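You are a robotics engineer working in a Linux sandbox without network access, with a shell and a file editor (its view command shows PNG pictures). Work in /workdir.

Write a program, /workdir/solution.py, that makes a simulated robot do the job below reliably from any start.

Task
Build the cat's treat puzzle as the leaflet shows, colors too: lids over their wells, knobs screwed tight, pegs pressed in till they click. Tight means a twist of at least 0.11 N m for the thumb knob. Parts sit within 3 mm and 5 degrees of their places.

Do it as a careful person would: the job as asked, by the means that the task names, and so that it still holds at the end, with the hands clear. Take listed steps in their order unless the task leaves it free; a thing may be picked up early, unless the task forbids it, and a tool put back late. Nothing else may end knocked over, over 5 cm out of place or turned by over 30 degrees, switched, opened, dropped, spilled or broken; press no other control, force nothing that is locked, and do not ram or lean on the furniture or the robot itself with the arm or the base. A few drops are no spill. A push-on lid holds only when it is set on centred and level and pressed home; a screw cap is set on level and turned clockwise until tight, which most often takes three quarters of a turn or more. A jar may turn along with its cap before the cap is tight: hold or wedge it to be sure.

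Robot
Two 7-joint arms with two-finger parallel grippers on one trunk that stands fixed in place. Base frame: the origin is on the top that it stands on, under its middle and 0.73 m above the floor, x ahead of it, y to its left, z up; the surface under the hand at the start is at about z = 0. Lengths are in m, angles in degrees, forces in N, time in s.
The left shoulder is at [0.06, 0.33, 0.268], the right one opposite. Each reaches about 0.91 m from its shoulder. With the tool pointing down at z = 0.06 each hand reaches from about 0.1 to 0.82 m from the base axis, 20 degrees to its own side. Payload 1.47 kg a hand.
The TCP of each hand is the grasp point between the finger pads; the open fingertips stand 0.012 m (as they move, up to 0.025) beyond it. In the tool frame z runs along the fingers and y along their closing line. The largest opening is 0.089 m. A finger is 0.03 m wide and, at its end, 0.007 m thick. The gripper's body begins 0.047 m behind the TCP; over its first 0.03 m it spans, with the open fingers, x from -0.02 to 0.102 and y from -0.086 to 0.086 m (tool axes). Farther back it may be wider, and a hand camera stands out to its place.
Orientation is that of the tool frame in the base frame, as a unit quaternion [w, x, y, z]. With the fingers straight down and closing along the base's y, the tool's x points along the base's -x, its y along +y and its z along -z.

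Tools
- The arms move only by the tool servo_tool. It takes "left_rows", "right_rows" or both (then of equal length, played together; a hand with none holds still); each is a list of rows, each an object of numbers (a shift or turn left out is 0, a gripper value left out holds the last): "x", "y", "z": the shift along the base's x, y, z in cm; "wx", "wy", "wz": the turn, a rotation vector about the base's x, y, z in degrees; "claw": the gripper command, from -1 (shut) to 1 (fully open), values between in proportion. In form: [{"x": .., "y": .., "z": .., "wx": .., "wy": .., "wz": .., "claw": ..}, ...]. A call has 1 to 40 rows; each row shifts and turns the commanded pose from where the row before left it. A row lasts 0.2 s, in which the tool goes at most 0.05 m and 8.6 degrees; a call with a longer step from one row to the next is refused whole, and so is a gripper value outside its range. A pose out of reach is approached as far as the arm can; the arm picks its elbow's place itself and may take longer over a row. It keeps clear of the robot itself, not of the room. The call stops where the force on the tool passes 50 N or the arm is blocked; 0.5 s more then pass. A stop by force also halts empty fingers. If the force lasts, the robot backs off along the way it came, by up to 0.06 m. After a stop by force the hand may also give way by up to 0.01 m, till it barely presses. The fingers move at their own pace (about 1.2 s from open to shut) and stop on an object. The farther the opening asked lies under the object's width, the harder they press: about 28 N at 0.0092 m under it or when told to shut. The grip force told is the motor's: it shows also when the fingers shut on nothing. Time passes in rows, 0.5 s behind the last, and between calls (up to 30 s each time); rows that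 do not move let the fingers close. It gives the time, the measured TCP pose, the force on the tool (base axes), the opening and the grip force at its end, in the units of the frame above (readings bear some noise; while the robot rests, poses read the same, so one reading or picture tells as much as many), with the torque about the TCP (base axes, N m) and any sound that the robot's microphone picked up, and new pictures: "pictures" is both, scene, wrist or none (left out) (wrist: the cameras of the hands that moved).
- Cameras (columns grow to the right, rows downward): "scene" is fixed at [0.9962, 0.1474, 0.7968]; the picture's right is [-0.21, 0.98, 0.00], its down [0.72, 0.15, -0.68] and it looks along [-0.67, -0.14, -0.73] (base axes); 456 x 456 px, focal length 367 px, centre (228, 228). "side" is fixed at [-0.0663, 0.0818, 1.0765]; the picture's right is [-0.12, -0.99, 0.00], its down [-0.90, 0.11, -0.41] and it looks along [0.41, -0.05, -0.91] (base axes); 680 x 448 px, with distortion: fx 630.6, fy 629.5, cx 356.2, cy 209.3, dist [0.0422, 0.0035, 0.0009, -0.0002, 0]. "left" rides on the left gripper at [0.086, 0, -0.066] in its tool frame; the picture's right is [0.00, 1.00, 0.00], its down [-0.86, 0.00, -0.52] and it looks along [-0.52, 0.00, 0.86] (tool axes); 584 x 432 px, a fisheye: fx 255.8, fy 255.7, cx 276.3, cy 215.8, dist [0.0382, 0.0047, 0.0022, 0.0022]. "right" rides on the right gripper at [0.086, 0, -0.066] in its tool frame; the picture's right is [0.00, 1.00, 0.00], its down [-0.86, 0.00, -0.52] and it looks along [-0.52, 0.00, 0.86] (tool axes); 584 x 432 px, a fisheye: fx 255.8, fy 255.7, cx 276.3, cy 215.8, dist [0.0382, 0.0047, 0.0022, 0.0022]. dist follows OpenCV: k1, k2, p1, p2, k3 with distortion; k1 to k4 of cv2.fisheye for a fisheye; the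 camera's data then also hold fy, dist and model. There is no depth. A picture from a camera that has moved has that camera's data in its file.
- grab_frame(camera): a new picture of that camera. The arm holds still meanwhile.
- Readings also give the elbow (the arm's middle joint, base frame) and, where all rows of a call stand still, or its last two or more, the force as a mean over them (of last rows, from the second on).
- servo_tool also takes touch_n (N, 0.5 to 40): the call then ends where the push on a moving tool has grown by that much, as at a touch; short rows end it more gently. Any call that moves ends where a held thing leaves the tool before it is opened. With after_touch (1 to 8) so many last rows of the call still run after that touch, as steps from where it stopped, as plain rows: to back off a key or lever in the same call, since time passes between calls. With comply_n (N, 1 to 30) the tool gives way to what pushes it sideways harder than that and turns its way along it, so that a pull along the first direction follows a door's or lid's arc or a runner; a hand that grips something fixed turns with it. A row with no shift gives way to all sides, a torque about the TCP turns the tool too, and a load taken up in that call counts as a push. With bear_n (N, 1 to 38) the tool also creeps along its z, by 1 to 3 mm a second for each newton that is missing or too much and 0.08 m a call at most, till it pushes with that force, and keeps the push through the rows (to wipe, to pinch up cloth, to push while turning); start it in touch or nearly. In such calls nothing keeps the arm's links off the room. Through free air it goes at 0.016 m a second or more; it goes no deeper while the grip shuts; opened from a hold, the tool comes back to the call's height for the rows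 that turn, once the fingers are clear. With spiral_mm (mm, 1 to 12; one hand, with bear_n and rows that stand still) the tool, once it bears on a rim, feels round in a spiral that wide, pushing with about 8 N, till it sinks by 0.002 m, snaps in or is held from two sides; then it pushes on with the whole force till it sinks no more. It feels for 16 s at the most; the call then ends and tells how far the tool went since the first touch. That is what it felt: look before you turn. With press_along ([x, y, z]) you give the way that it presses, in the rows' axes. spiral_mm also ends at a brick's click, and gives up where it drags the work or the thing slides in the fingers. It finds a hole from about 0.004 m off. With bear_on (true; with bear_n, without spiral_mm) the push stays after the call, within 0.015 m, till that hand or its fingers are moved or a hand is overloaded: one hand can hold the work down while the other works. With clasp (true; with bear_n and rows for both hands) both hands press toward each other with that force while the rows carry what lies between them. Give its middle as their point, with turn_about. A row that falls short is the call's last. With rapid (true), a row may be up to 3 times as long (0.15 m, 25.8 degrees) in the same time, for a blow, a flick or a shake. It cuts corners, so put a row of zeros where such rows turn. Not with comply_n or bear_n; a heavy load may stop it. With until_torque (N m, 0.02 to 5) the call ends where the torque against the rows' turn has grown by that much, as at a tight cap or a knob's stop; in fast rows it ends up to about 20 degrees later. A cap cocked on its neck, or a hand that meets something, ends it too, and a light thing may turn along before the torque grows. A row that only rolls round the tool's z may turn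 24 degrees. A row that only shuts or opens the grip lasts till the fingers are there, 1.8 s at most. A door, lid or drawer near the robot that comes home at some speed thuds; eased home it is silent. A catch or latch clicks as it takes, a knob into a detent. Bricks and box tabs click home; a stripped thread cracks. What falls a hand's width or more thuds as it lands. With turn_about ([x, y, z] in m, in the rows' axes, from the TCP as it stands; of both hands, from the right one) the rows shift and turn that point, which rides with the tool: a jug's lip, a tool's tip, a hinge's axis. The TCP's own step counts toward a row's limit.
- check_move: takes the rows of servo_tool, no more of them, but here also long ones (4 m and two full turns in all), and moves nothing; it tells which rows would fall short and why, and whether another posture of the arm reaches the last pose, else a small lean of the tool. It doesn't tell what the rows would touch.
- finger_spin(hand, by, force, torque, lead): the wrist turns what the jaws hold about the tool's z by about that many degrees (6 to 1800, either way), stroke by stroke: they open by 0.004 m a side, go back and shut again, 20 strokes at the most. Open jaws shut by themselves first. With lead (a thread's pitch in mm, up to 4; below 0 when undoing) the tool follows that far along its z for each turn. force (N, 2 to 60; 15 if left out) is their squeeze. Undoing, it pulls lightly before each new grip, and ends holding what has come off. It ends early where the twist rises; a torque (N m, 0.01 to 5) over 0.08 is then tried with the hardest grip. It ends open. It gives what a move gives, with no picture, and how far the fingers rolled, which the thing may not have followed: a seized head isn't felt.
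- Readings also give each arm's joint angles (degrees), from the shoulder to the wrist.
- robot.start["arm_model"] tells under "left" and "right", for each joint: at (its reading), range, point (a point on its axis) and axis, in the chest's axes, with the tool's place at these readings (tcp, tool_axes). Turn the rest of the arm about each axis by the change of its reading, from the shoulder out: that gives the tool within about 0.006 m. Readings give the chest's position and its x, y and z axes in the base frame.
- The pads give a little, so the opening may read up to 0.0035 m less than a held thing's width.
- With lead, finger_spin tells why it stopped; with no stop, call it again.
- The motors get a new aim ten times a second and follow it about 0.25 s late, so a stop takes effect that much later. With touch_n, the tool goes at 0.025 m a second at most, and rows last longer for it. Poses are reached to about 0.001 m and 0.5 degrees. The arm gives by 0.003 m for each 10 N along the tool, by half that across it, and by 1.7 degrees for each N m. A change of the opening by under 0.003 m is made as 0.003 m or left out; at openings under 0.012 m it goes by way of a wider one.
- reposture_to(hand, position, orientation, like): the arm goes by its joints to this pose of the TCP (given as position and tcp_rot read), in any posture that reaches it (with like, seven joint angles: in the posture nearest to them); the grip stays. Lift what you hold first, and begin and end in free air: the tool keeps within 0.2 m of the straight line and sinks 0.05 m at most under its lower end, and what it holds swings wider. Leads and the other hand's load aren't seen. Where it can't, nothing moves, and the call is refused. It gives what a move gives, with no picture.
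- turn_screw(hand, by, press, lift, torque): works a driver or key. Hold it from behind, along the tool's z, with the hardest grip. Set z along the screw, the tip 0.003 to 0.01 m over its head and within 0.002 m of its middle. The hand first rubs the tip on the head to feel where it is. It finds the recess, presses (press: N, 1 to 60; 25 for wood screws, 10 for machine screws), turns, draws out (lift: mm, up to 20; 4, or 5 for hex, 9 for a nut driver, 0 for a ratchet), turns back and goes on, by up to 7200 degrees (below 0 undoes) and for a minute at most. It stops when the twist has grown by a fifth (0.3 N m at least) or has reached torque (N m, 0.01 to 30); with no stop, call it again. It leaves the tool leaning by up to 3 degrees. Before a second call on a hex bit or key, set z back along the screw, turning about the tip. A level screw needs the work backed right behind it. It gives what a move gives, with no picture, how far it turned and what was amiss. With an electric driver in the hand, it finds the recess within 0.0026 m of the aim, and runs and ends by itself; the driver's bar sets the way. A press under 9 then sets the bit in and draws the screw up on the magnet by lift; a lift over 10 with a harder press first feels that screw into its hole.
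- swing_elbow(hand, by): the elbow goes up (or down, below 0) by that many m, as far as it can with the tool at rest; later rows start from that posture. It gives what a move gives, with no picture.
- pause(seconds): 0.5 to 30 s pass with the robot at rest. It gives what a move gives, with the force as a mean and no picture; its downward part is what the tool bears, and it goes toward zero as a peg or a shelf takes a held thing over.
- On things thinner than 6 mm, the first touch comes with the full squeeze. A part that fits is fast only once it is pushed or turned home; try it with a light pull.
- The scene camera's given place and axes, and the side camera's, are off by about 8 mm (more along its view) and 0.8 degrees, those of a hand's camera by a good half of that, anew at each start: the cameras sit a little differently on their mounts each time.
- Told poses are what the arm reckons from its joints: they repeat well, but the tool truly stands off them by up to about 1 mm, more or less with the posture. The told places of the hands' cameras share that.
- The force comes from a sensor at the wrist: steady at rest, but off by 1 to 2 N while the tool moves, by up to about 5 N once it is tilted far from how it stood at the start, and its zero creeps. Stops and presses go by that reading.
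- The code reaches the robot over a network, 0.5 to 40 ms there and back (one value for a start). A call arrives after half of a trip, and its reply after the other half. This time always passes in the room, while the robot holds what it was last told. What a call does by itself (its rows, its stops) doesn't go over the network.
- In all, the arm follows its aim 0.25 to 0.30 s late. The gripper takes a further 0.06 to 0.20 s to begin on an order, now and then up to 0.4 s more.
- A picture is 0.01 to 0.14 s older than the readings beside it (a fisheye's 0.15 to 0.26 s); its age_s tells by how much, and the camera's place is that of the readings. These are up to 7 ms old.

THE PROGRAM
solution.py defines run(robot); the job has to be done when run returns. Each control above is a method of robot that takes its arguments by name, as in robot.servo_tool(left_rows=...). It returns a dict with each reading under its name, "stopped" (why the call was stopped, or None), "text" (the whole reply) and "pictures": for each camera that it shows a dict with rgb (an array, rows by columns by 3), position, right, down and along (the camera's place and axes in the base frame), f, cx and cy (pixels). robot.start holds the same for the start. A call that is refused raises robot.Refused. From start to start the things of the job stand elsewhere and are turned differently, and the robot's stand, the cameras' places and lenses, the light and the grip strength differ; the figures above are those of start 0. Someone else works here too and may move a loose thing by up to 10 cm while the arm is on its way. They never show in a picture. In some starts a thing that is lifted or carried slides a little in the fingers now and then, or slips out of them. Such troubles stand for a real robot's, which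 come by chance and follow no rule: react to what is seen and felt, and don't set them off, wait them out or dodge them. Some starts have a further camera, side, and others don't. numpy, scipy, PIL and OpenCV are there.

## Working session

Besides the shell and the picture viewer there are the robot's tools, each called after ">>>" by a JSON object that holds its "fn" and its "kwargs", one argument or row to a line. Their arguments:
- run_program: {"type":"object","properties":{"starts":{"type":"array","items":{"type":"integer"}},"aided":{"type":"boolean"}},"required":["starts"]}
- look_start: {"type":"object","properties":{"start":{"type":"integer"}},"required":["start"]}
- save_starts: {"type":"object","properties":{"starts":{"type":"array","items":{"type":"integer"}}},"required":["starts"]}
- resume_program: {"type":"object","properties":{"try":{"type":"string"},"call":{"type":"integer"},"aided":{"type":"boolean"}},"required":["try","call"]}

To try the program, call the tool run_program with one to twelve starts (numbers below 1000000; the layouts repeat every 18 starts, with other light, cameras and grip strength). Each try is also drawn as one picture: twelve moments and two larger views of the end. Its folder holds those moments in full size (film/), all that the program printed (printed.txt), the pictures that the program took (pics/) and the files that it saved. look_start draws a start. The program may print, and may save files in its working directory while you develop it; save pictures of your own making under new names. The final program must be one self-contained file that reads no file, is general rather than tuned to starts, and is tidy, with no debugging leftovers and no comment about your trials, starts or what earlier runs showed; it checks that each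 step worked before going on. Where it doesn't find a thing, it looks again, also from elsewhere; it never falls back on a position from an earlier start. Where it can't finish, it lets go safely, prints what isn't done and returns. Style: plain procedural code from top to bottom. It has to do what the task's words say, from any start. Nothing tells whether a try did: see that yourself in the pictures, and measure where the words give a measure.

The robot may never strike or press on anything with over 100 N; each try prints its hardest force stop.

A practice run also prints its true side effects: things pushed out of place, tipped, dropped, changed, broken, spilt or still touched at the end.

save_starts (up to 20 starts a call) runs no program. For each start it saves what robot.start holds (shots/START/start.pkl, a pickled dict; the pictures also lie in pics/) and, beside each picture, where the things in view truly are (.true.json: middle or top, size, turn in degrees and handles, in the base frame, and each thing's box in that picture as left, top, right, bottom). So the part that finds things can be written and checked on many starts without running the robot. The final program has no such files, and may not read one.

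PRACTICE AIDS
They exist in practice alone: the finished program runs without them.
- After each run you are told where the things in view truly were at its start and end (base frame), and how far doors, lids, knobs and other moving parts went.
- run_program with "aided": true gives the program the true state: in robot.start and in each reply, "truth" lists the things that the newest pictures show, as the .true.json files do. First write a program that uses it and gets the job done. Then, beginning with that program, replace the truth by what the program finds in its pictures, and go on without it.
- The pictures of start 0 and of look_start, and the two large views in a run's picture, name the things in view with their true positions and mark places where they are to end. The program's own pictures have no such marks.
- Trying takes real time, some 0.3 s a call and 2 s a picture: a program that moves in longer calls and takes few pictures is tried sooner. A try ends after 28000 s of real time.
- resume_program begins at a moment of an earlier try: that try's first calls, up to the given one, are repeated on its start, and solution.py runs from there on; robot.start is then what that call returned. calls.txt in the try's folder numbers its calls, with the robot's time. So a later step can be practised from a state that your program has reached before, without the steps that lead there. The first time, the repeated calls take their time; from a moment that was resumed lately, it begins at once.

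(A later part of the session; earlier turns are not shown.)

View /workdir/w/m_side_0.png

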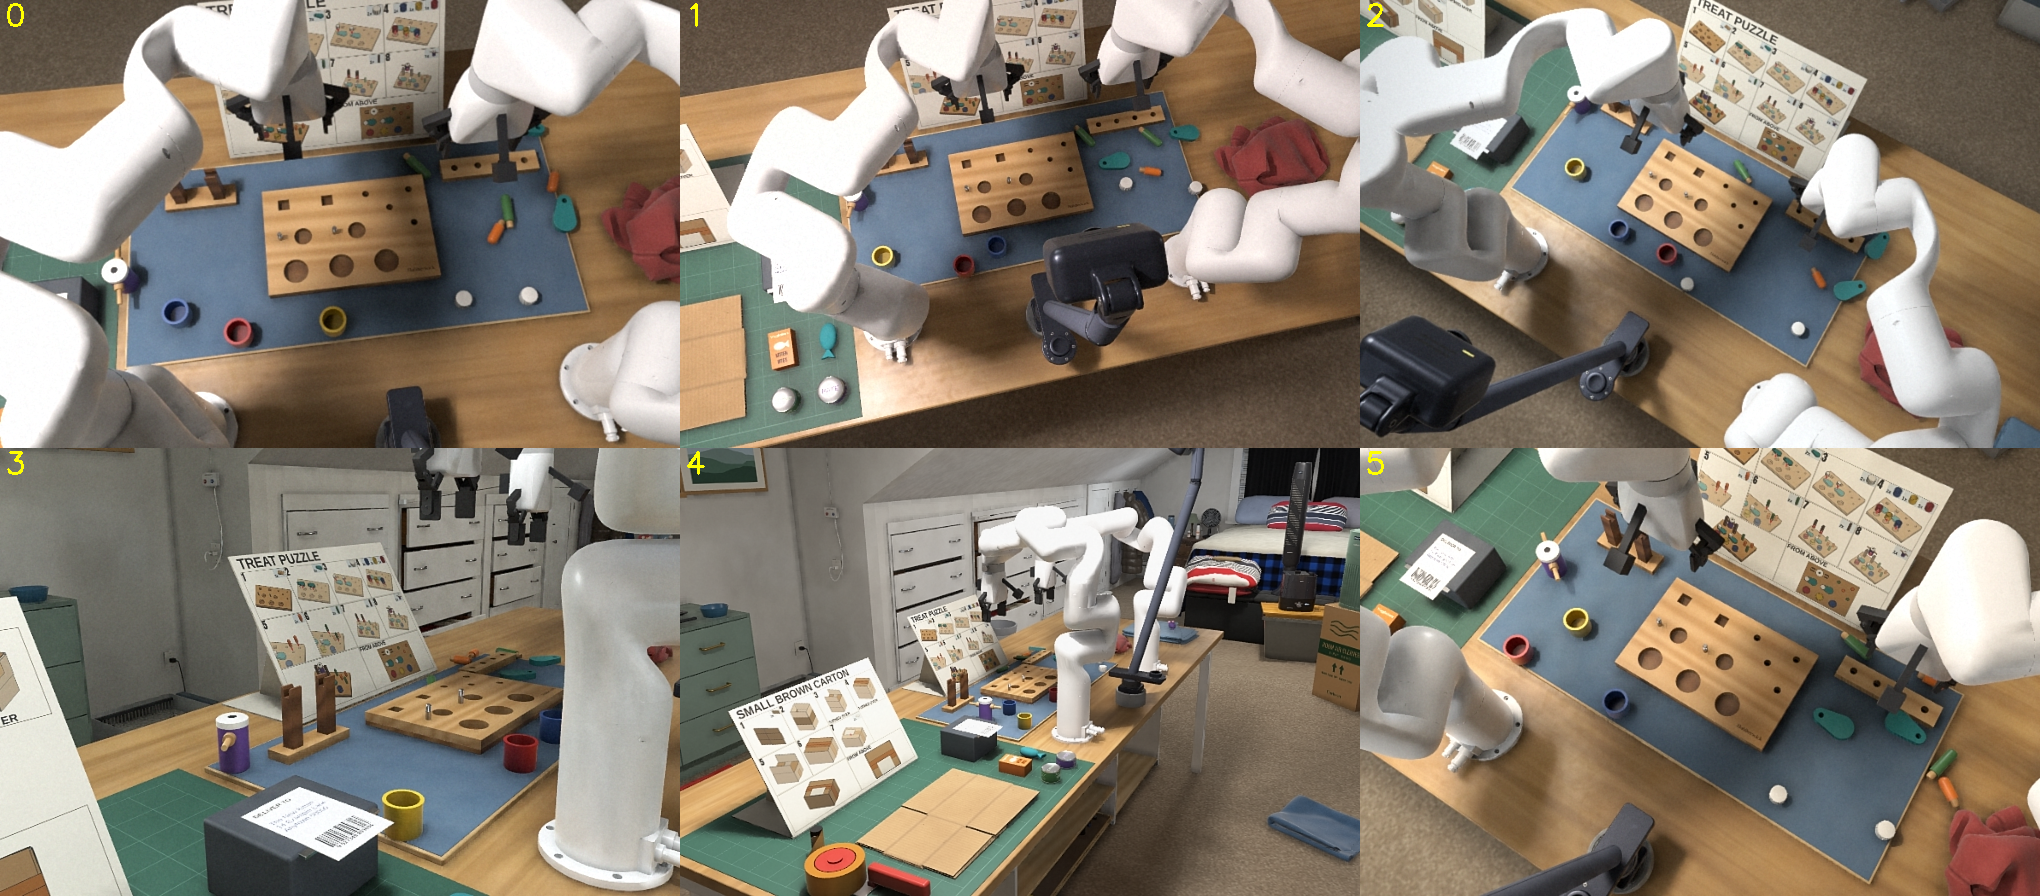

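View /workdir/w/m_right_0.png

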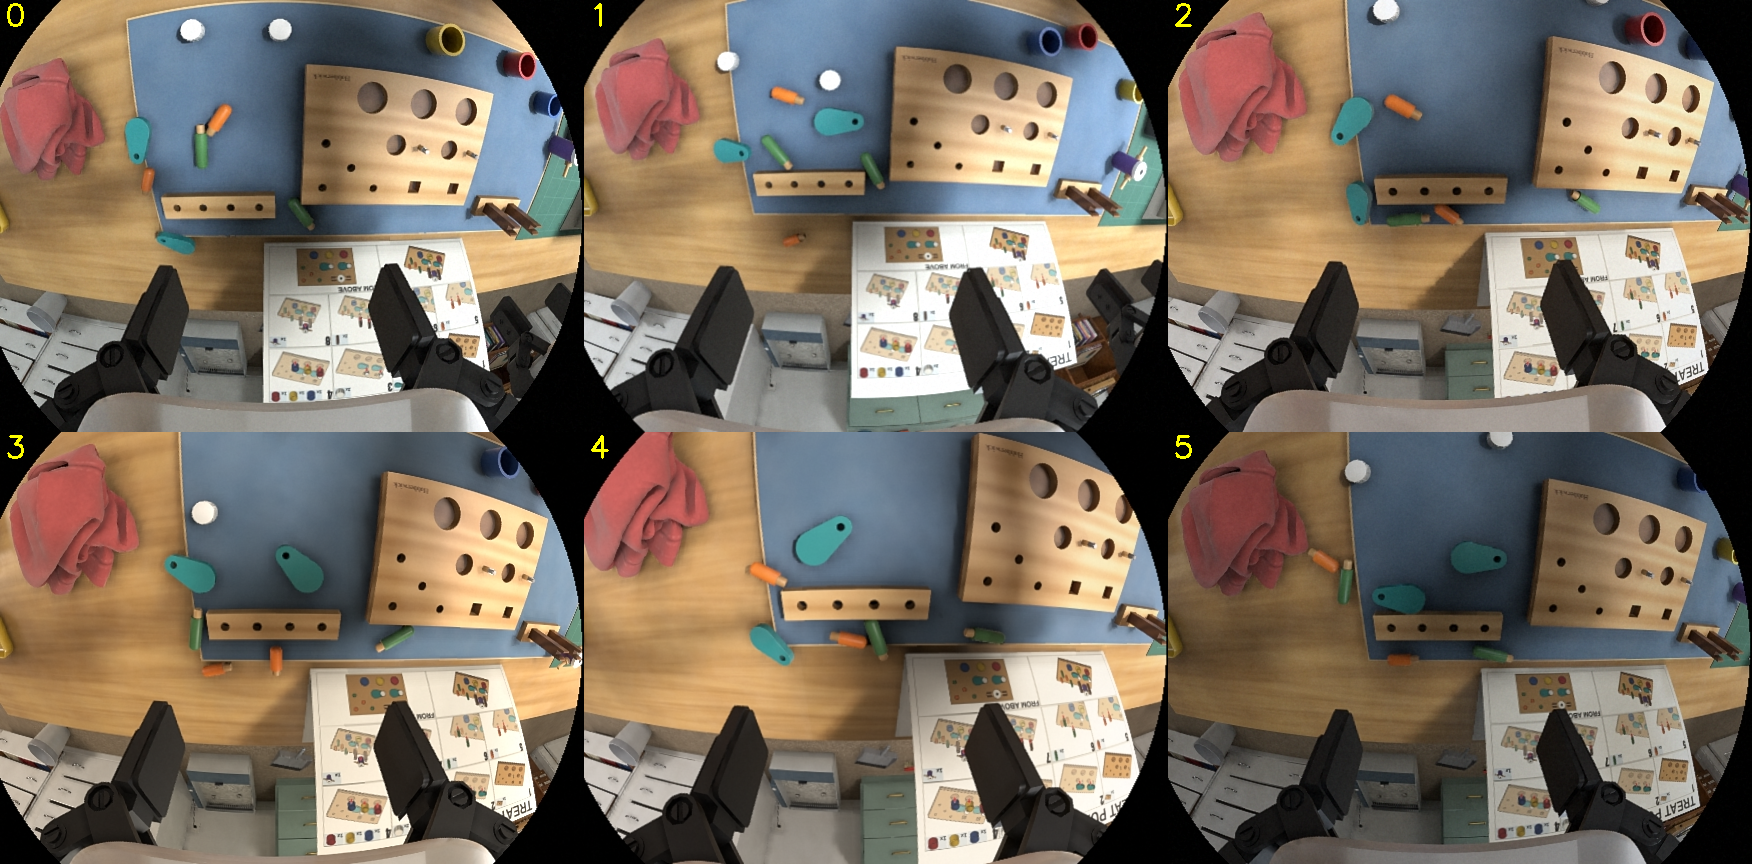

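View /workdir/w/m_right_1.png

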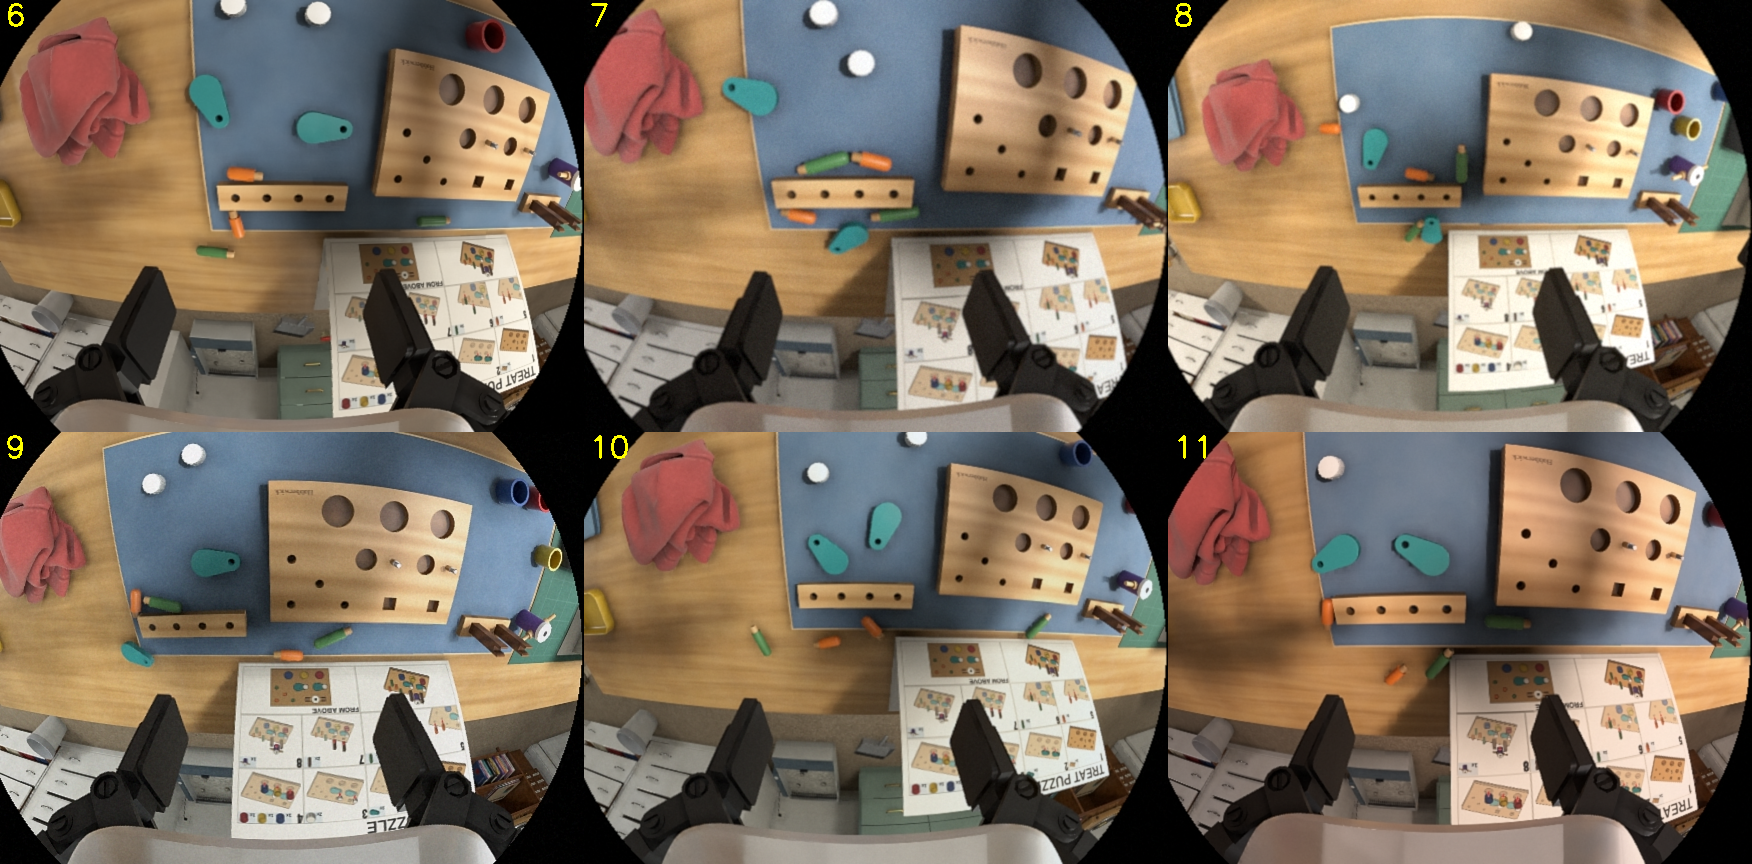

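View /workdir/w/m_right_2.png

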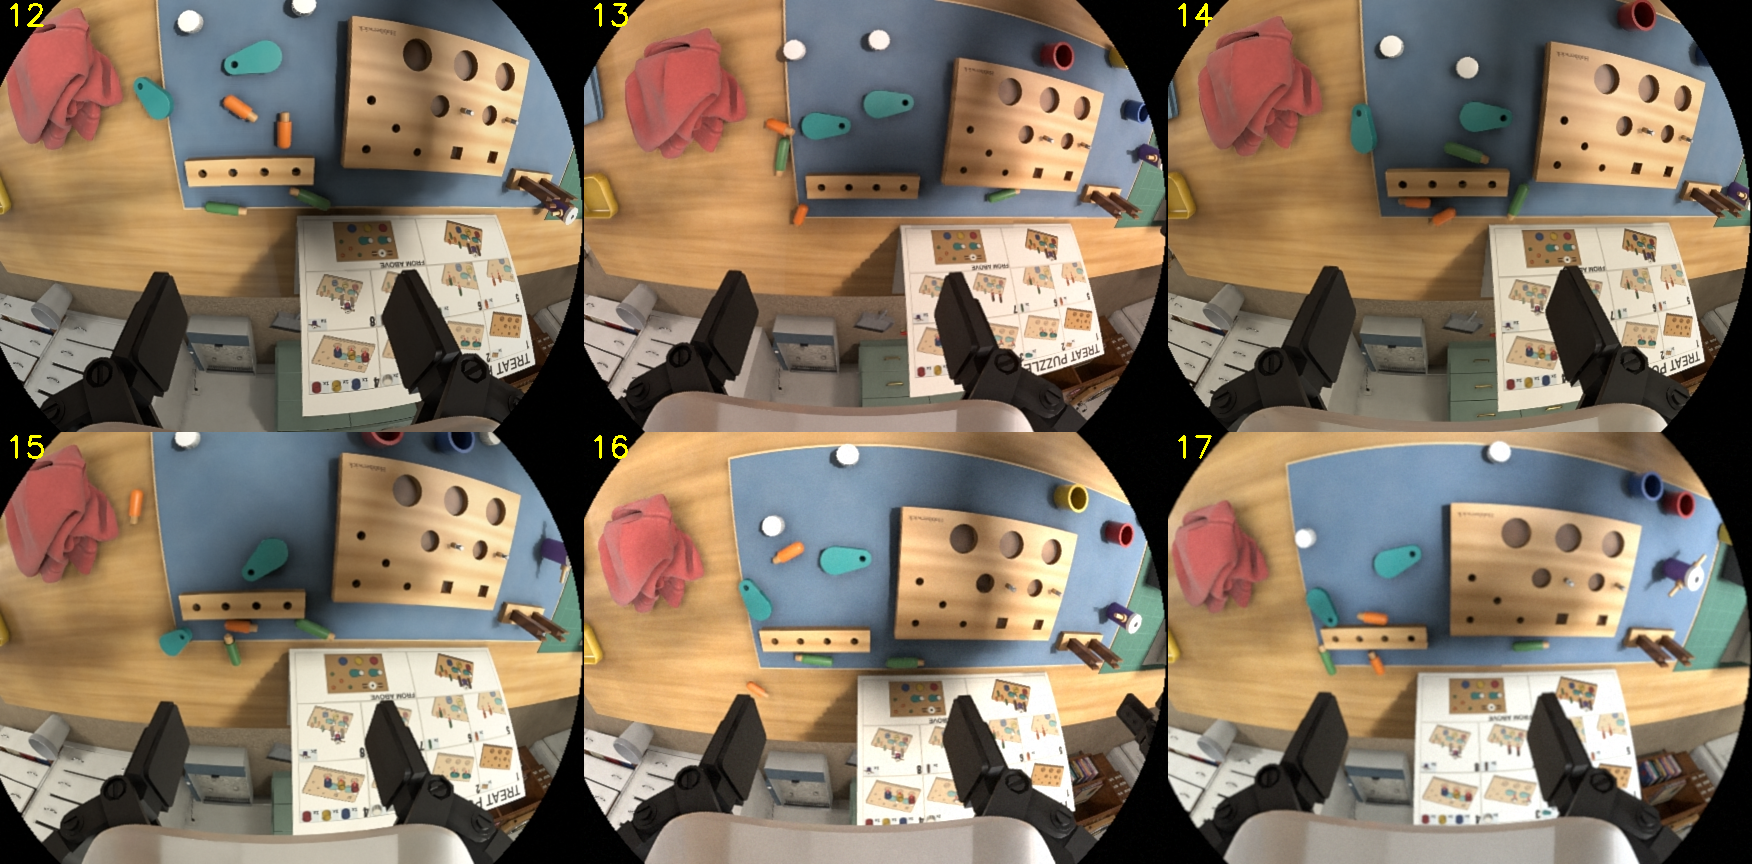

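>>> {"fn": "look_start", "kwargs": {
  "start": 3
}}

```text
time: 0.0
left_position: [0.3733, 0.1186, 0.3373]
left_tcp_rot: [0.001, 0.0, 1.0, 0.001]
left_contact_force: [0.0, 0.0, 0.0]
left_ft_torque: [0.0, 0.0, 0.0]
left_width: 0.0888
left_grip_force: 0.1
left_joint angles: [60.8, -21.4, -21.8, 118.5, -8.0, 81.5, -138.4]
left_elbow: [0.0468, 0.3931, 0.5589]
right_position: [0.4024, -0.2282, 0.2808]
right_tcp_rot: [0.0, 0.0, 1.0, -0.001]
right_contact_force: [0.0, 0.0, 0.0]
right_ft_torque: [0.0, 0.0, 0.0]
right_width: 0.0888
right_grip_force: 0.0
right_joint angles: [76.8, -37.8, -46.8, 129.6, -27.1, 79.6, -138.1]
right_elbow: [0.0631, -0.4861, 0.5218]
chest position: [0.0001, -0.0, 0.268]
chest axes: [[1.0, -0.0004, 0.0], [0.0004, 1.0, 0.0], [0.0, 0.0, 1.0]]
pictures: runs/002_start3/pics/000_scene.png, runs/002_start3/pics/000_right.png, runs/002_start3/pics/000_left.png, runs/002_start3/pics/000_side.png
```

```bash
cd /workdir; cat > w/base.py <<'E'
import numpy as np, cv2, pickle
from scipy.spatial.transform import Rotation as Rot
DOWN=np.array([[-1.,0,0],[0,1,0],[0,0,-1]])
S={}
def rv(*v): return Rot.from_rotvec(np.radians(v)).as_matrix()
def pose(h):
    r=S['r']; q=r[h+'_tcp_rot']
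    return np.array(r[h+'_position']),Rot.from_quat([q[1],q[2],q[3],q[0]]).as_matrix()
def go(robot,h,p,R=None,claw=None,step=0.04,**kw):
    p0,R0=pose(h)
    if R is None: R=R0
    d=np.array(p)-p0; w=np.degrees(Rot.from_matrix(R@R0.T).as_rotvec())
    n=int(max(1,np.ceil(np.linalg.norm(d)/step),np.ceil(np.linalg.norm(w)/8)))
    row=dict(zip(['x','y','z','wx','wy','wz'],[float(v) for v in np.r_[d*100,w]/n]))
    if claw is not None: row['claw']=claw
    S['r']=getattr(robot,'servo_tool')(**{h+'_rows':[row]*n},**kw)
    return S['r']
E
cat w/base.py > solution.py; cat >> solution.py <<'E'
def run(robot):
    S['r']=robot.start
    go(robot,'right',[0.35,-0.35,0.3],DOWN)
    for p in [[0.47,0.05,0.2],[0.50,0.15,0.2],[0.5,-0.05,0.2],[0.5,-0.05,0.13],[0.5,0.13,0.13],[0.45,0.13,0.13]]:
        r=go(robot,'left',p,rv(0,-30,0)@DOWN if p[0]>0.46 else DOWN)
        print(r['text'])
        r=robot.grab_frame(camera='left')
        print(r.keys(), r['text'])
E
```

```text
(no output)
```

>>> {"fn": "run_program", "kwargs": {
  "starts": [0]
}}

```text
start 0: the program ran to its end; ended at 11 s after 13 calls; force stops 0; side effects: none; picture: runs/003_start0/film.png
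truly, at the start (base frame, m): treat cup middle [0.206, 0.254, 0.028], turned 70.0 degrees; treat cup middle [0.206, 0.095, 0.028], turned -101.0 degrees; treat cup middle [0.253, 0.356, 0.028], turned 134.0 degrees; swivel lid middle [0.554, -0.324, 0.013], turned 61.0 degrees; swivel lid middle [0.361, -0.35, 0.015], turned 167.0 degrees; forked post middle [0.475, 0.35, 0.059], turned -90.0 degrees; forked post middle [0.475, 0.28, 0.059], turned -90.0 degrees; tipping drum middle [0.326, 0.447, 0.045], turned -176.0 degrees; tall peg middle [0.491, -0.097, 0.018], turned 125.0 degrees; short peg middle [0.339, -0.218, 0.018], turned 51.0 degrees; short peg middle [0.429, -0.347, 0.018], turned -114.0 degrees; tall peg middle [0.377, -0.247, 0.018], turned 86.0 degrees; thumb knob middle [0.22, -0.133, 0.019], turned 33.0 degrees; thumb knob middle [0.213, -0.246, 0.019], turned 65.0 degrees; puzzle base middle [0.365, 0.05, 0.033], turned -90.0 degrees; treat puzzle leaflet middle [0.657, 0.05, 0.133], turned -90.0 degrees
truly, at the end (base frame, m): treat cup middle [0.206, 0.254, 0.028], turned 70.0 degrees; treat cup middle [0.206, 0.095, 0.028], turned -101.0 degrees; treat cup middle [0.253, 0.356, 0.028], turned 134.0 degrees; swivel lid middle [0.554, -0.324, 0.013], turned 61.0 degrees; swivel lid middle [0.361, -0.35, 0.015], turned 167.0 degrees; forked post middle [0.475, 0.35, 0.059], turned -90.0 degrees; forked post middle [0.475, 0.28, 0.059], turned -90.0 degrees; tipping drum middle [0.326, 0.447, 0.045], turned -176.0 degrees; tall peg middle [0.491, -0.097, 0.018], turned 125.0 degrees; short peg middle [0.339, -0.218, 0.018], turned 51.0 degrees; short peg middle [0.429, -0.347, 0.018], turned -114.0 degrees; tall peg middle [0.377, -0.247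, 0.018], turned 86.0 degrees; thumb knob middle [0.22, -0.133, 0.019], turned 33.0 degrees; thumb knob middle [0.213, -0.246, 0.019], turned 65.0 degrees; puzzle base middle [0.365, 0.05, 0.033], turned -90.0 degrees; blue project board middle [0.36, 0.05, 0.013], turned -90.0 degrees
_position: [0.4995, -0.0506, 0.1312]
left_tcp_rot: [0.259, 0.003, 0.966, -0.001]
left_contact_force: [0.0, -0.4, 0.2]
left_ft_torque: [0.05, 0.01, 0.01]
left_width: 0.0888
left_grip_force: 0.1
left_joint angles: [55.3, 17.8, -11.2, 119.0, -40.3, 27.4, -101.5]
left_elbow: [0.1468, 0.222, 0.531]
right_position: [0.3498, -0.35, 0.3002]
right_tcp_rot: [0.0, 0.0, 1.0, 0.0]
right_contact_force: [-0.2, 0.4, -0.1]
right_ft_torque: [-0.06, -0.03, -0.01]
right_width: 0.0888
right_grip_force: 0.1
right_joint angles: [42.1, -46.4, -31.8, 136.6, -22.5, 85.6, -159.2]
right_elbow: [-0.056, -0.4722, 0.5019]
left joints allow a turn about the tool's z of: [80.0, -340.0]
chest position: [-0.0, 0.0001, 0.2678]
chest axes: [[1.0, 0.0, 0.0], [0.0, 1.0, 0.0], [0.0, 0.0, 1.0]]
dict_keys(['stopped', 'text', 'taken', 'pictures']) taken
time: 9.3
left_position: [0.5001, 0.1305, 0.1296]
left_tcp_rot: [0.259, -0.001, 0.966, -0.001]
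left_contact_force: [0.1, -0.7, -0.1]
left_ft_torque: [0.09, -0.01, 0.04]
left_width: 0.0888
left_grip_force: 0.0
left_joint angles: [42.9, 0.8, -19.8, 142.7, -52.6, 13.9, -107.7]
left_elbow: [0.1111, 0.307, 0.56]
right_position: [0.3499, -0.3499, 0.3001]
right_tcp_rot: [0.0, 0.0, 1.0, 0.0]
right_contact_force: [-0.2, 0.3, 0.1]
right_ft_torque: [-0.05, -0.02, -0.01]
right_width: 0.0888
right_grip_force: 0.1
right_joint angles: [42.1, -46.4, -31.9, 136.6, -22.5, 85.6, -159.2]
right_elbow: [-0.056, -0.4722, 0.5019]
left joints allow a turn about the tool's z of: [60.0, -280.0]
chest position: [-0.0, 0.0001, 0.2678]
chest axes: [[1.0, 0.0001, 0.0], [-0.0001, 1.0, 0.0], [0.0, 0.0, 1.0]]
dict_keys(['stopped', 'text', 'taken', 'pictures']) taken
time: 10.7
left_position: [0.4502, 0.1302, 0.1297]
left_tcp_rot: [-0.001, 0.0, 1.0, 0.001]
left_contact_force: [-0.2, -0.2, 0.2]
left_ft_torque: [0.03, -0.04, 0.0]
left_width: 0.0888
left_grip_force: 0.0
left_joint angles: [44.2, 2.2, -17.1, 131.9, 0.8, 46.2, -153.4]
left_elbow: [0.1148, 0.2981, 0.5591]
right_position: [0.3497, -0.3502, 0.3001]
right_tcp_rot: [0.0, 0.0, 1.0, 0.0]
right_contact_force: [0.1, 0.3, 0.0]
right_ft_torque: [-0.05, 0.02, -0.01]
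right_width: 0.0888
right_grip_force: 0.2
right_joint angles: [42.1, -46.4, -31.8, 136.6, -22.5, 85.6, -159.2]
right_elbow: [-0.056, -0.4722, 0.5019]
left joints allow a turn about the tool's z of: [20.0, -330.0]
chest position: [-0.0, 0.0001, 0.2678]
chest axes: [[1.0, 0.0, 0.0], [0.0, 1.0, 0.0], [0.0, 0.0, 1.0]]
dict_keys(['stopped', 'text', 'taken', 'pictures']) taken
```

```bash
cd /workdir; ls runs/003_start0 runs/003_start0/*/; cat runs/003_start0/calls.txt; python3 -c "
import cv2,glob,numpy as np
fs=sorted(glob.glob('runs/003_start0/pics/*left.png'))[-6:]
ims=[cv2.resize(cv2.imread(f)[::-1,::-1],None,fx=1.6,fy=1.6,interpolation=cv2.INTER_CUBIC) for f in fs]
cv2.imwrite('w/v.png',np.vstack([np.hstack(ims[0:2]),np.hstack(ims[2:4])]))
cv2.imwrite('w/v2.png',np.hstack(ims[4:6]))
"
```

```text
runs/003_start0:
calls.txt
film
film.png
pics
printed.txt
solution.py

runs/003_start0/film/:
00_0s.png
01_0s.png
02_0s.png
03_6s.png
04_6s.png
05_6s.png
06_6s.png
07_6s.png
08_6s.png
09_11s.png
10_11s.png
11_11s.png

runs/003_start0/pics/:
000_left.json
000_left.png
000_right.json
000_right.png
000_scene.json
000_scene.png
000_side.json
000_side.png
003_left.json
003_left.png
005_left.json
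005_left.png
008_left.json
008_left.png
010_left.json
010_left.png
012_left.json
012_left.png
014_left.json
014_left.png
1 2.0 s servo_tool
2 3.5 s servo_tool
3 3.5 s grab_frame
4 4.7 s servo_tool
5 4.7 s grab_frame
6 6.5 s servo_tool
7 6.5 s grab_frame
8 7.5 s servo_tool
9 7.5 s grab_frame
10 9.3 s servo_tool
11 9.3 s grab_frame
12 10.7 s servo_tool
13 10.7 s grab_frame
```

View /workdir/w/v.png

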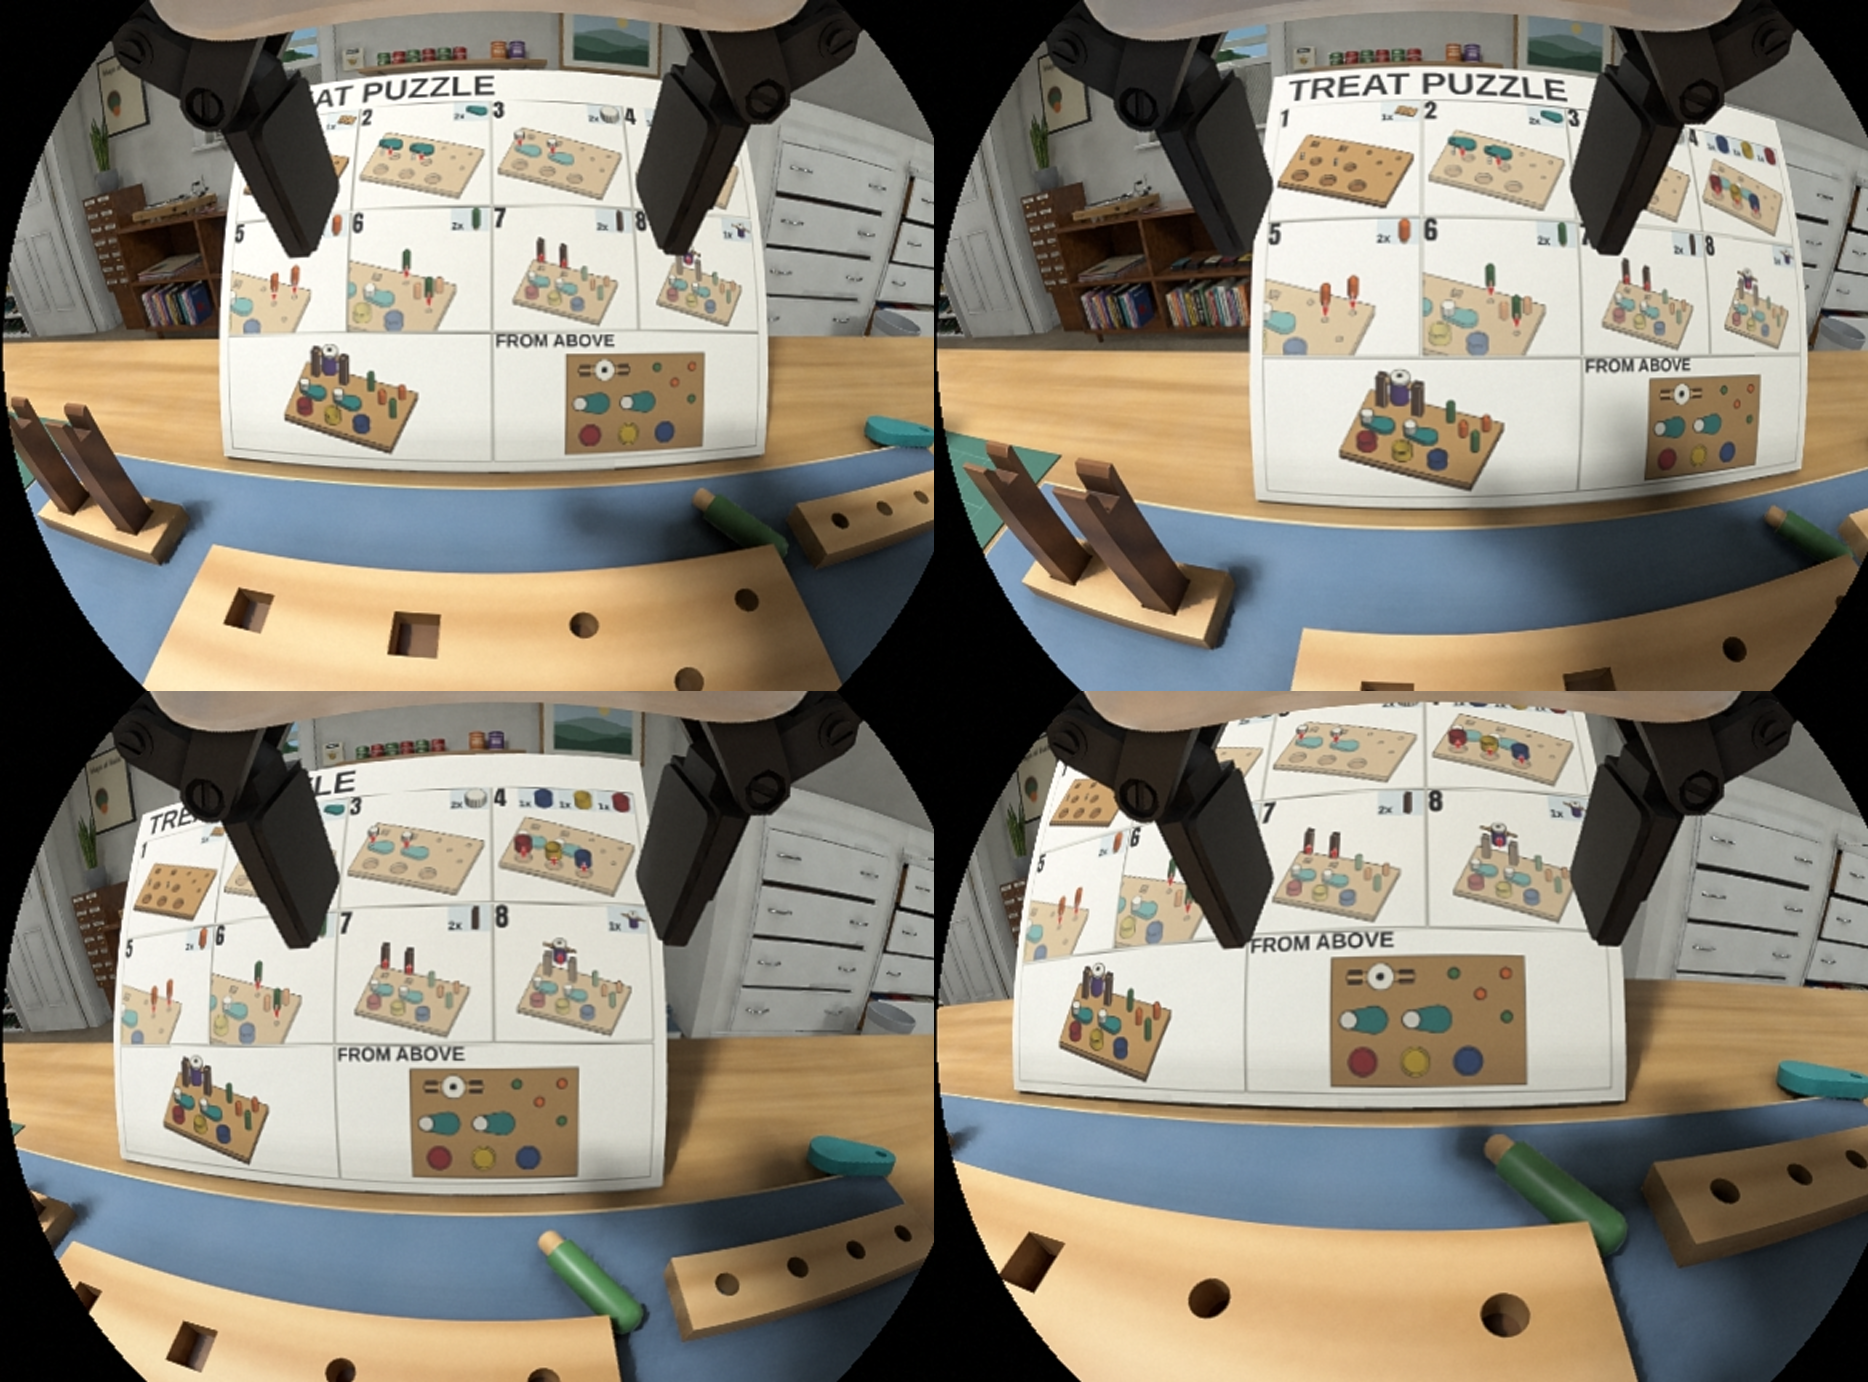

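View /workdir/runs/003_start0/film.png

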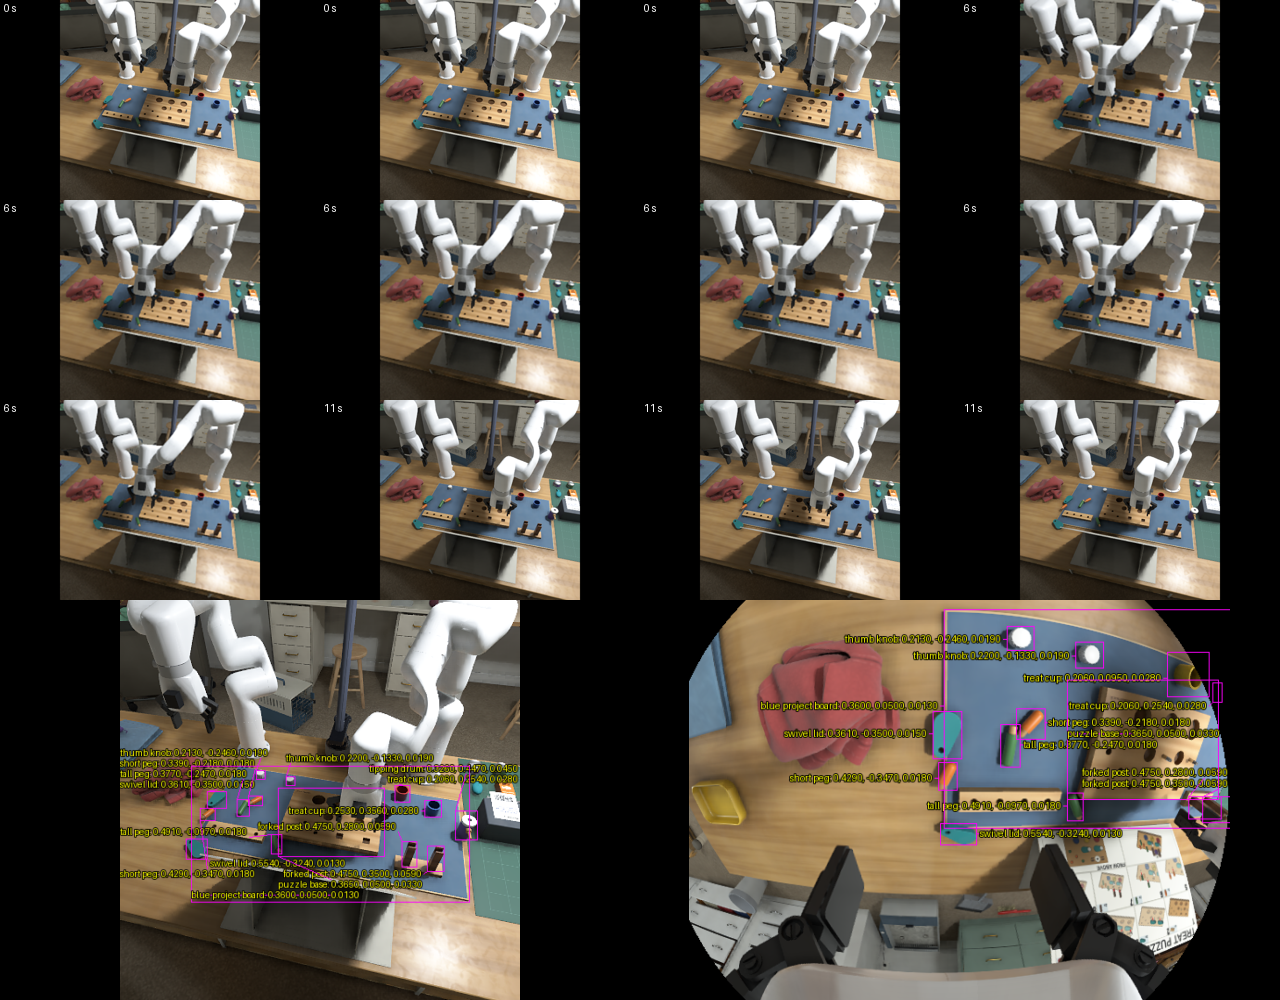

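```bash
cd /workdir; cat >> w/base.py <<'E'
def ori(yaw,pitch=0,roll=0): return rv(0,0,yaw)@rv(0,-pitch,0)@rv(roll,0,0)@DOWN
def view(robot,h,target,dist,yaw,pitch):
    R=ori(yaw,pitch); al=R@np.array([-0.52,0,0.855]); c=np.array(target)-dist*al
    r=go(robot,h,c-R@np.array([0.086,0,-0.066]),R)
    if r['stopped']: print('STOP',r['stopped'])
    return robot.grab_frame(camera=h)['pictures'][h]
E
cat w/base.py > solution.py; cat >> solution.py <<'E'
def run(robot):
    S['r']=robot.start
    D=[]
    def rec(tag,h,p): D.append((tag,h,p,pose(h),S['r'][h+'_width'],S['r'][h+'_joint angles']))
    go(robot,'right',[0.35,-0.35,0.3],DOWN)
    B=[0.365,0.05,0.03]
    for t,d,y,p in [(B,0.28,0,-25),([.365,.12,.03],0.2,0,-10),([.365,-.02,.03],0.2,0,-10),(B,0.25,45,0),(B,0.25,90,0),([.365,0.1,.03],0.2,90,-20),([.365,-0.0,.03],0.2,90,-20),(B,.25,135,-15),(B,.25,180,-15),(B,.25,90,-15)]:
        rec('base','left',view(robot,'left',t,d,y,p))
    for tag,t,d,y,p in [('cup',[.206,.254,.03],.17,90,-5),('cup',[.206,.254,.03],.17,45,10),('cup',[.253,.356,.03],.17,45,0),('drum',[.326,.447,.06],.18,45,0),('drum',[.326,.447,.06],.18,0,0),('drum',[.326,.447,.06],.18,90,0),('drum',[.326,.447,.06],.2,90,25),('post',[.475,.315,.09],.2,90,20),('post',[.475,.315,.09],.2,45,0),('post',[.475,.315,.09],.2,0,-20),('post',[.475,.315,.09],.2,0,25)]:
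        rec(tag,'left',view(robot,'left',t,d,y,p))
    go(robot,'left',[0.35,0.35,0.3],DOWN)
    for t,d,y,p in [(B,0.28,0,-25),([.365,.12,.03],0.2,0,-10),([.365,-.02,.03],0.2,0,-10),(B,0.25,-45,0),(B,0.25,-90,0),([.365,0.1,.03],0.2,-90,-20),([.365,-0.0,.03],0.2,-90,-20),(B,.25,-135,-15),(B,.25,-180,-15),(B,.25,-90,-15)]:
        rec('base','right',view(robot,'right',t,d,y,p))
    for tag,t,d,y,p in [('knob',[.22,-.133,.02],.15,-90,0),('knob',[.22,-.133,.02],.15,-45,15),('peg',[.36,-.235,.02],.15,-45,0),('peg',[.36,-.235,.02],.15,0,-15),('lid',[.361,-.35,.02],.15,0,-15),('lid',[.361,-.35,.02],.15,-70,10),('rack',[.475,-.25,.02],.2,-70,0),('rack',[.475,-.25,.02],.2,0,-15),('leaf',[.58,-.16,.02],.25,-70,20),('leaf',[.58,-.1,.05],.25,-20,20)]:
        rec(tag,'right',view(robot,'right',t,d,y,p))
    pickle.dump(D,open('d0.pkl','wb'))
E
```

```text
(no output)
```

>>> {"fn": "run_program", "kwargs": {
  "starts": [0]
}}

```text
start 0: the program ran to its end; ended at 89 s after 84 calls; force stops 0; side effects: none; picture: runs/004_start0/film.png
truly, at the start (base frame, m): treat cup middle [0.206, 0.254, 0.028], turned 70.0 degrees; treat cup middle [0.206, 0.095, 0.028], turned -101.0 degrees; treat cup middle [0.253, 0.356, 0.028], turned 134.0 degrees; swivel lid middle [0.554, -0.324, 0.013], turned 61.0 degrees; swivel lid middle [0.361, -0.35, 0.015], turned 167.0 degrees; forked post middle [0.475, 0.35, 0.059], turned -90.0 degrees; forked post middle [0.475, 0.28, 0.059], turned -90.0 degrees; tipping drum middle [0.326, 0.447, 0.045], turned -176.0 degrees; tall peg middle [0.491, -0.097, 0.018], turned 125.0 degrees; short peg middle [0.339, -0.218, 0.018], turned 51.0 degrees; short peg middle [0.429, -0.347, 0.018], turned -114.0 degrees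; tall peg middle [0.377, -0.247, 0.018], turned 86.0 degrees; thumb knob middle [0.22, -0.133, 0.019], turned 33.0 degrees; thumb knob middle [0.213, -0.246, 0.019], turned 65.0 degrees; puzzle base middle [0.365, 0.05, 0.033], turned -90.0 degrees; treat puzzle leaflet middle [0.657, 0.05, 0.133], turned -90.0 degrees
truly, at the end (base frame, m): treat cup middle [0.206, 0.254, 0.028], turned 70.0 degrees; treat cup middle [0.206, 0.095, 0.028], turned -101.0 degrees; treat cup middle [0.253, 0.356, 0.028], turned 134.0 degrees; swivel lid middle [0.554, -0.324, 0.013], turned 61.0 degrees; swivel lid middle [0.361, -0.35, 0.015], turned 167.0 degrees; forked post middle [0.475, 0.35, 0.059], turned -90.0 degrees; forked post middle [0.475, 0.28, 0.059], turned -90.0 degrees; tipping drum middle [0.326, 0.447, 0.045], turned -176.0 degrees; tall peg middle [0.491, -0.097, 0.018], turned 125.0 degrees; short peg middle [0.339, -0.218, 0.018], turned 51.0 degrees; short peg middle [0.429, -0.347, 0.018], turned -114.0 degrees; tall peg middle [0.377, -0.247, 0.018], turned 86.0 degrees; thumb knob middle [0.22, -0.133, 0.019], turned 33.0 degrees; thumb knob middle [0.213, -0.246, 0.019], turned 65.0 degrees; treat puzzle leaflet middle [0.657, 0.05, 0.133], turned -90.0 degrees; puzzle base middle [0.365, 0.05, 0.033], turned -90.0 degrees
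```

```bash
cd /workdir; ls runs/004_start0 . ; cat > w/mont.py <<'E'
import cv2,numpy as np
def mont(ims,cols,fn,scale=1,labels=None):
    ims=[cv2.resize(np.ascontiguousarray(i[:,:,::-1]),None,fx=scale,fy=scale,interpolation=cv2.INTER_CUBIC if scale>1 else cv2.INTER_AREA) for i in ims]
    H=max(i.shape[0] for i in ims);W=max(i.shape[1] for i in ims)
    out=np.zeros((H*((len(ims)+cols-1)//cols),W*cols,3),np.uint8)
    for k,i in enumerate(ims):
        cv2.putText(i,str(labels[k] if labels else k),(3,16),0,0.55,(0,255,255),1,cv2.LINE_AA)
        out[k//cols*H:k//cols*H+i.shape[0],k%cols*W:k%cols*W+i.shape[1]]=i
    cv2.imwrite(fn,out)
E
cd w; python3 -c "
import pickle,glob
from mont import *
D=pickle.load(open(glob.glob('../runs/004_start0/**/d0.pkl',recursive=True)[0],'rb'))
pickle.dump(D,open('d0.pkl','wb'))
I=[9,11,13,14,16,17,18,20,32,34,36,39]
mont([D[i][2]['rgb'] for i in I],3,'v.png',1,I)
for i,d in enumerate(D): print(i,d[0],d[1],d[3][0],d[5])
"
```

```text
.:
pics
runs
shots
solution.py
start0
w

runs/004_start0:
calls.txt
d0.pkl
film
film.png
pics
printed.txt
solution.py
0 base left [0.3838 0.0496 0.2128] [52.0, 9.9, -20.0, 107.1, 16.2, 85.4, -152.8]
1 base left [0.3656 0.1203 0.1362] [51.6, -5.1, -19.8, 137.2, 4.4, 56.5, -150.5]
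2 base left [ 0.3654 -0.0203  0.136 ] [57.0, 10.6, -11.5, 118.9, 10.5, 58.1, -141.0]
3 base left [0.334  0.019  0.1788] [58.3, -7.2, -9.5, 133.4, -1.6, 53.6, -84.9]
4 base left [0.3653 0.0055 0.1777] [54.7, -1.2, -8.0, 127.0, -0.2, 54.2, -43.0]
5 base left [0.3645 0.1193 0.1345] [56.3, -18.6, -29.5, 154.4, 16.6, 33.5, -76.2]
6 base left [0.3658 0.0199 0.1356] [64.4, -6.0, -23.1, 144.2, 24.9, 30.4, -69.1]
7 base left [0.3677 0.0463 0.1836] [48.7, -16.2, -6.2, 146.3, -2.1, 34.7, -0.9]
8 base left [0.37   0.0494 0.1836] [37.5, -13.7, 8.5, 142.4, -13.0, 41.1, 55.2]
9 base left [0.3651 0.0456 0.1843] [59.9, -14.0, -21.1, 141.6, 9.8, 42.4, -58.2]
10 cup left [0.2054 0.2587 0.1087] [56.3, -94.0, -50.5, 181.4, -48.0, 88.8, -32.4]
11 cup left [0.1952 0.2425 0.1084] [82.1, -86.0, -42.4, 180.2, -50.4, 92.1, -52.6]
12 cup left [0.252  0.3541 0.1093] [52.8, -98.9, -62.0, 171.8, -63.4, 102.7, -89.8]
13 drum left [0.3194 0.4418 0.1478] [59.4, -93.6, -62.6, 152.6, -66.9, 105.6, -100.5]
14 drum left [0.3186 0.4478 0.1478] [60.2, -96.8, -62.4, 151.9, -68.2, 108.6, -146.0]
15 drum left [0.3253 0.4392 0.1471] [55.4, -81.9, -63.6, 152.5, -62.6, 94.9, -58.6]
16 drum left [0.3264 0.3866 0.1482] [71.5, -62.2, -55.8, 157.6, -64.2, 95.7, -36.8]
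17 post left [0.4749 0.2627 0.1824] [114.9, -41.0, -81.5, 122.7, -55.2, 87.8, -34.6]
18 post left [0.4619 0.3016 0.1945] [97.0, -64.5, -70.2, 128.5, -57.9, 88.4, -85.3]
19 post left [0.495  0.3153 0.1948] [117.5, -68.8, -79.4, 101.8, -53.0, 109.6, -134.7]
20 post left [0.4142 0.3151 0.1781] [75.7, -87.1, -62.0, 158.9, -83.2, 83.2, -122.8]
21 base right [0.3841 0.0507 0.2125] [60.9, 23.2, -23.6, 90.5, 24.0, 89.4, -147.4]
22 base right [0.3666 0.1189 0.1384] [70.5, 25.0, -20.8, 99.7, 18.0, 64.3, -137.9]
23 base right [ 0.3642 -0.019   0.1355] [69.0, 6.4, -27.1, 125.0, 11.7, 57.3, -145.2]
24 base right [0.3331 0.081  0.1769] [78.0, 8.3, -22.4, 116.3, 3.3, 56.3, -80.9]
25 base right [0.3652 0.0945 0.1775] [81.5, 14.4, -29.5, 109.6, 8.5, 58.0, -41.6]
26 base right [0.3651 0.0808 0.1355] [75.7, 7.5, -25.2, 130.0, 30.7, 30.9, -63.8]
27 base right [ 0.3649 -0.0196  0.1348] [69.6, -6.2, -28.3, 144.3, 25.2, 30.0, -69.8]
28 base right [0.3684 0.053  0.1832] [65.2, -2.0, -13.6, 131.8, -3.6, 35.4, 9.3]
29 base right [0.3689 0.0506 0.1852] [64.6, 1.1, -9.5, 125.9, -16.9, 45.5, 66.0]
30 base right [0.3655 0.054  0.1841] [61.4, -0.3, -13.2, 128.6, 15.1, 41.3, -52.0]
31 knob right [ 0.2193 -0.1415  0.082 ] [53.9, -30.8, -5.3, 171.8, -4.0, 38.9, -37.5]
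32 knob right [ 0.214  -0.1273  0.0816] [60.1, -23.7, 2.7, 166.6, -20.0, 43.7, -57.1]
33 peg right [ 0.3657 -0.2401  0.0818] [50.4, -16.3, -36.5, 158.1, -16.1, 36.1, -107.1]
34 peg right [ 0.3832 -0.2354  0.079 ] [61.9, 0.9, -47.7, 141.7, 5.6, 52.6, -169.5]
35 lid right [ 0.3853 -0.349   0.0776] [78.3, -7.3, -81.4, 143.9, -10.0, 52.5, -175.1]
36 lid right [ 0.3603 -0.3477  0.0829] [35.4, -23.0, -38.0, 162.8, -39.2, 38.8, -78.9]
37 rack right [ 0.469  -0.2347  0.1241] [53.5, -0.9, -40.5, 136.3, -0.3, 44.5, -97.0]
38 rack right [ 0.4851 -0.2484  0.1268] [29.5, 12.1, -20.6, 118.4, 6.7, 65.1, -175.2]
39 leaf right [ 0.548  -0.0741  0.1434] [53.7, 25.2, -22.0, 100.9, -12.0, 60.4, -70.1]
40 leaf right [ 0.4937 -0.0676  0.1732] [52.5, 4.2, -16.3, 125.7, -23.7, 41.5, -107.1]
```

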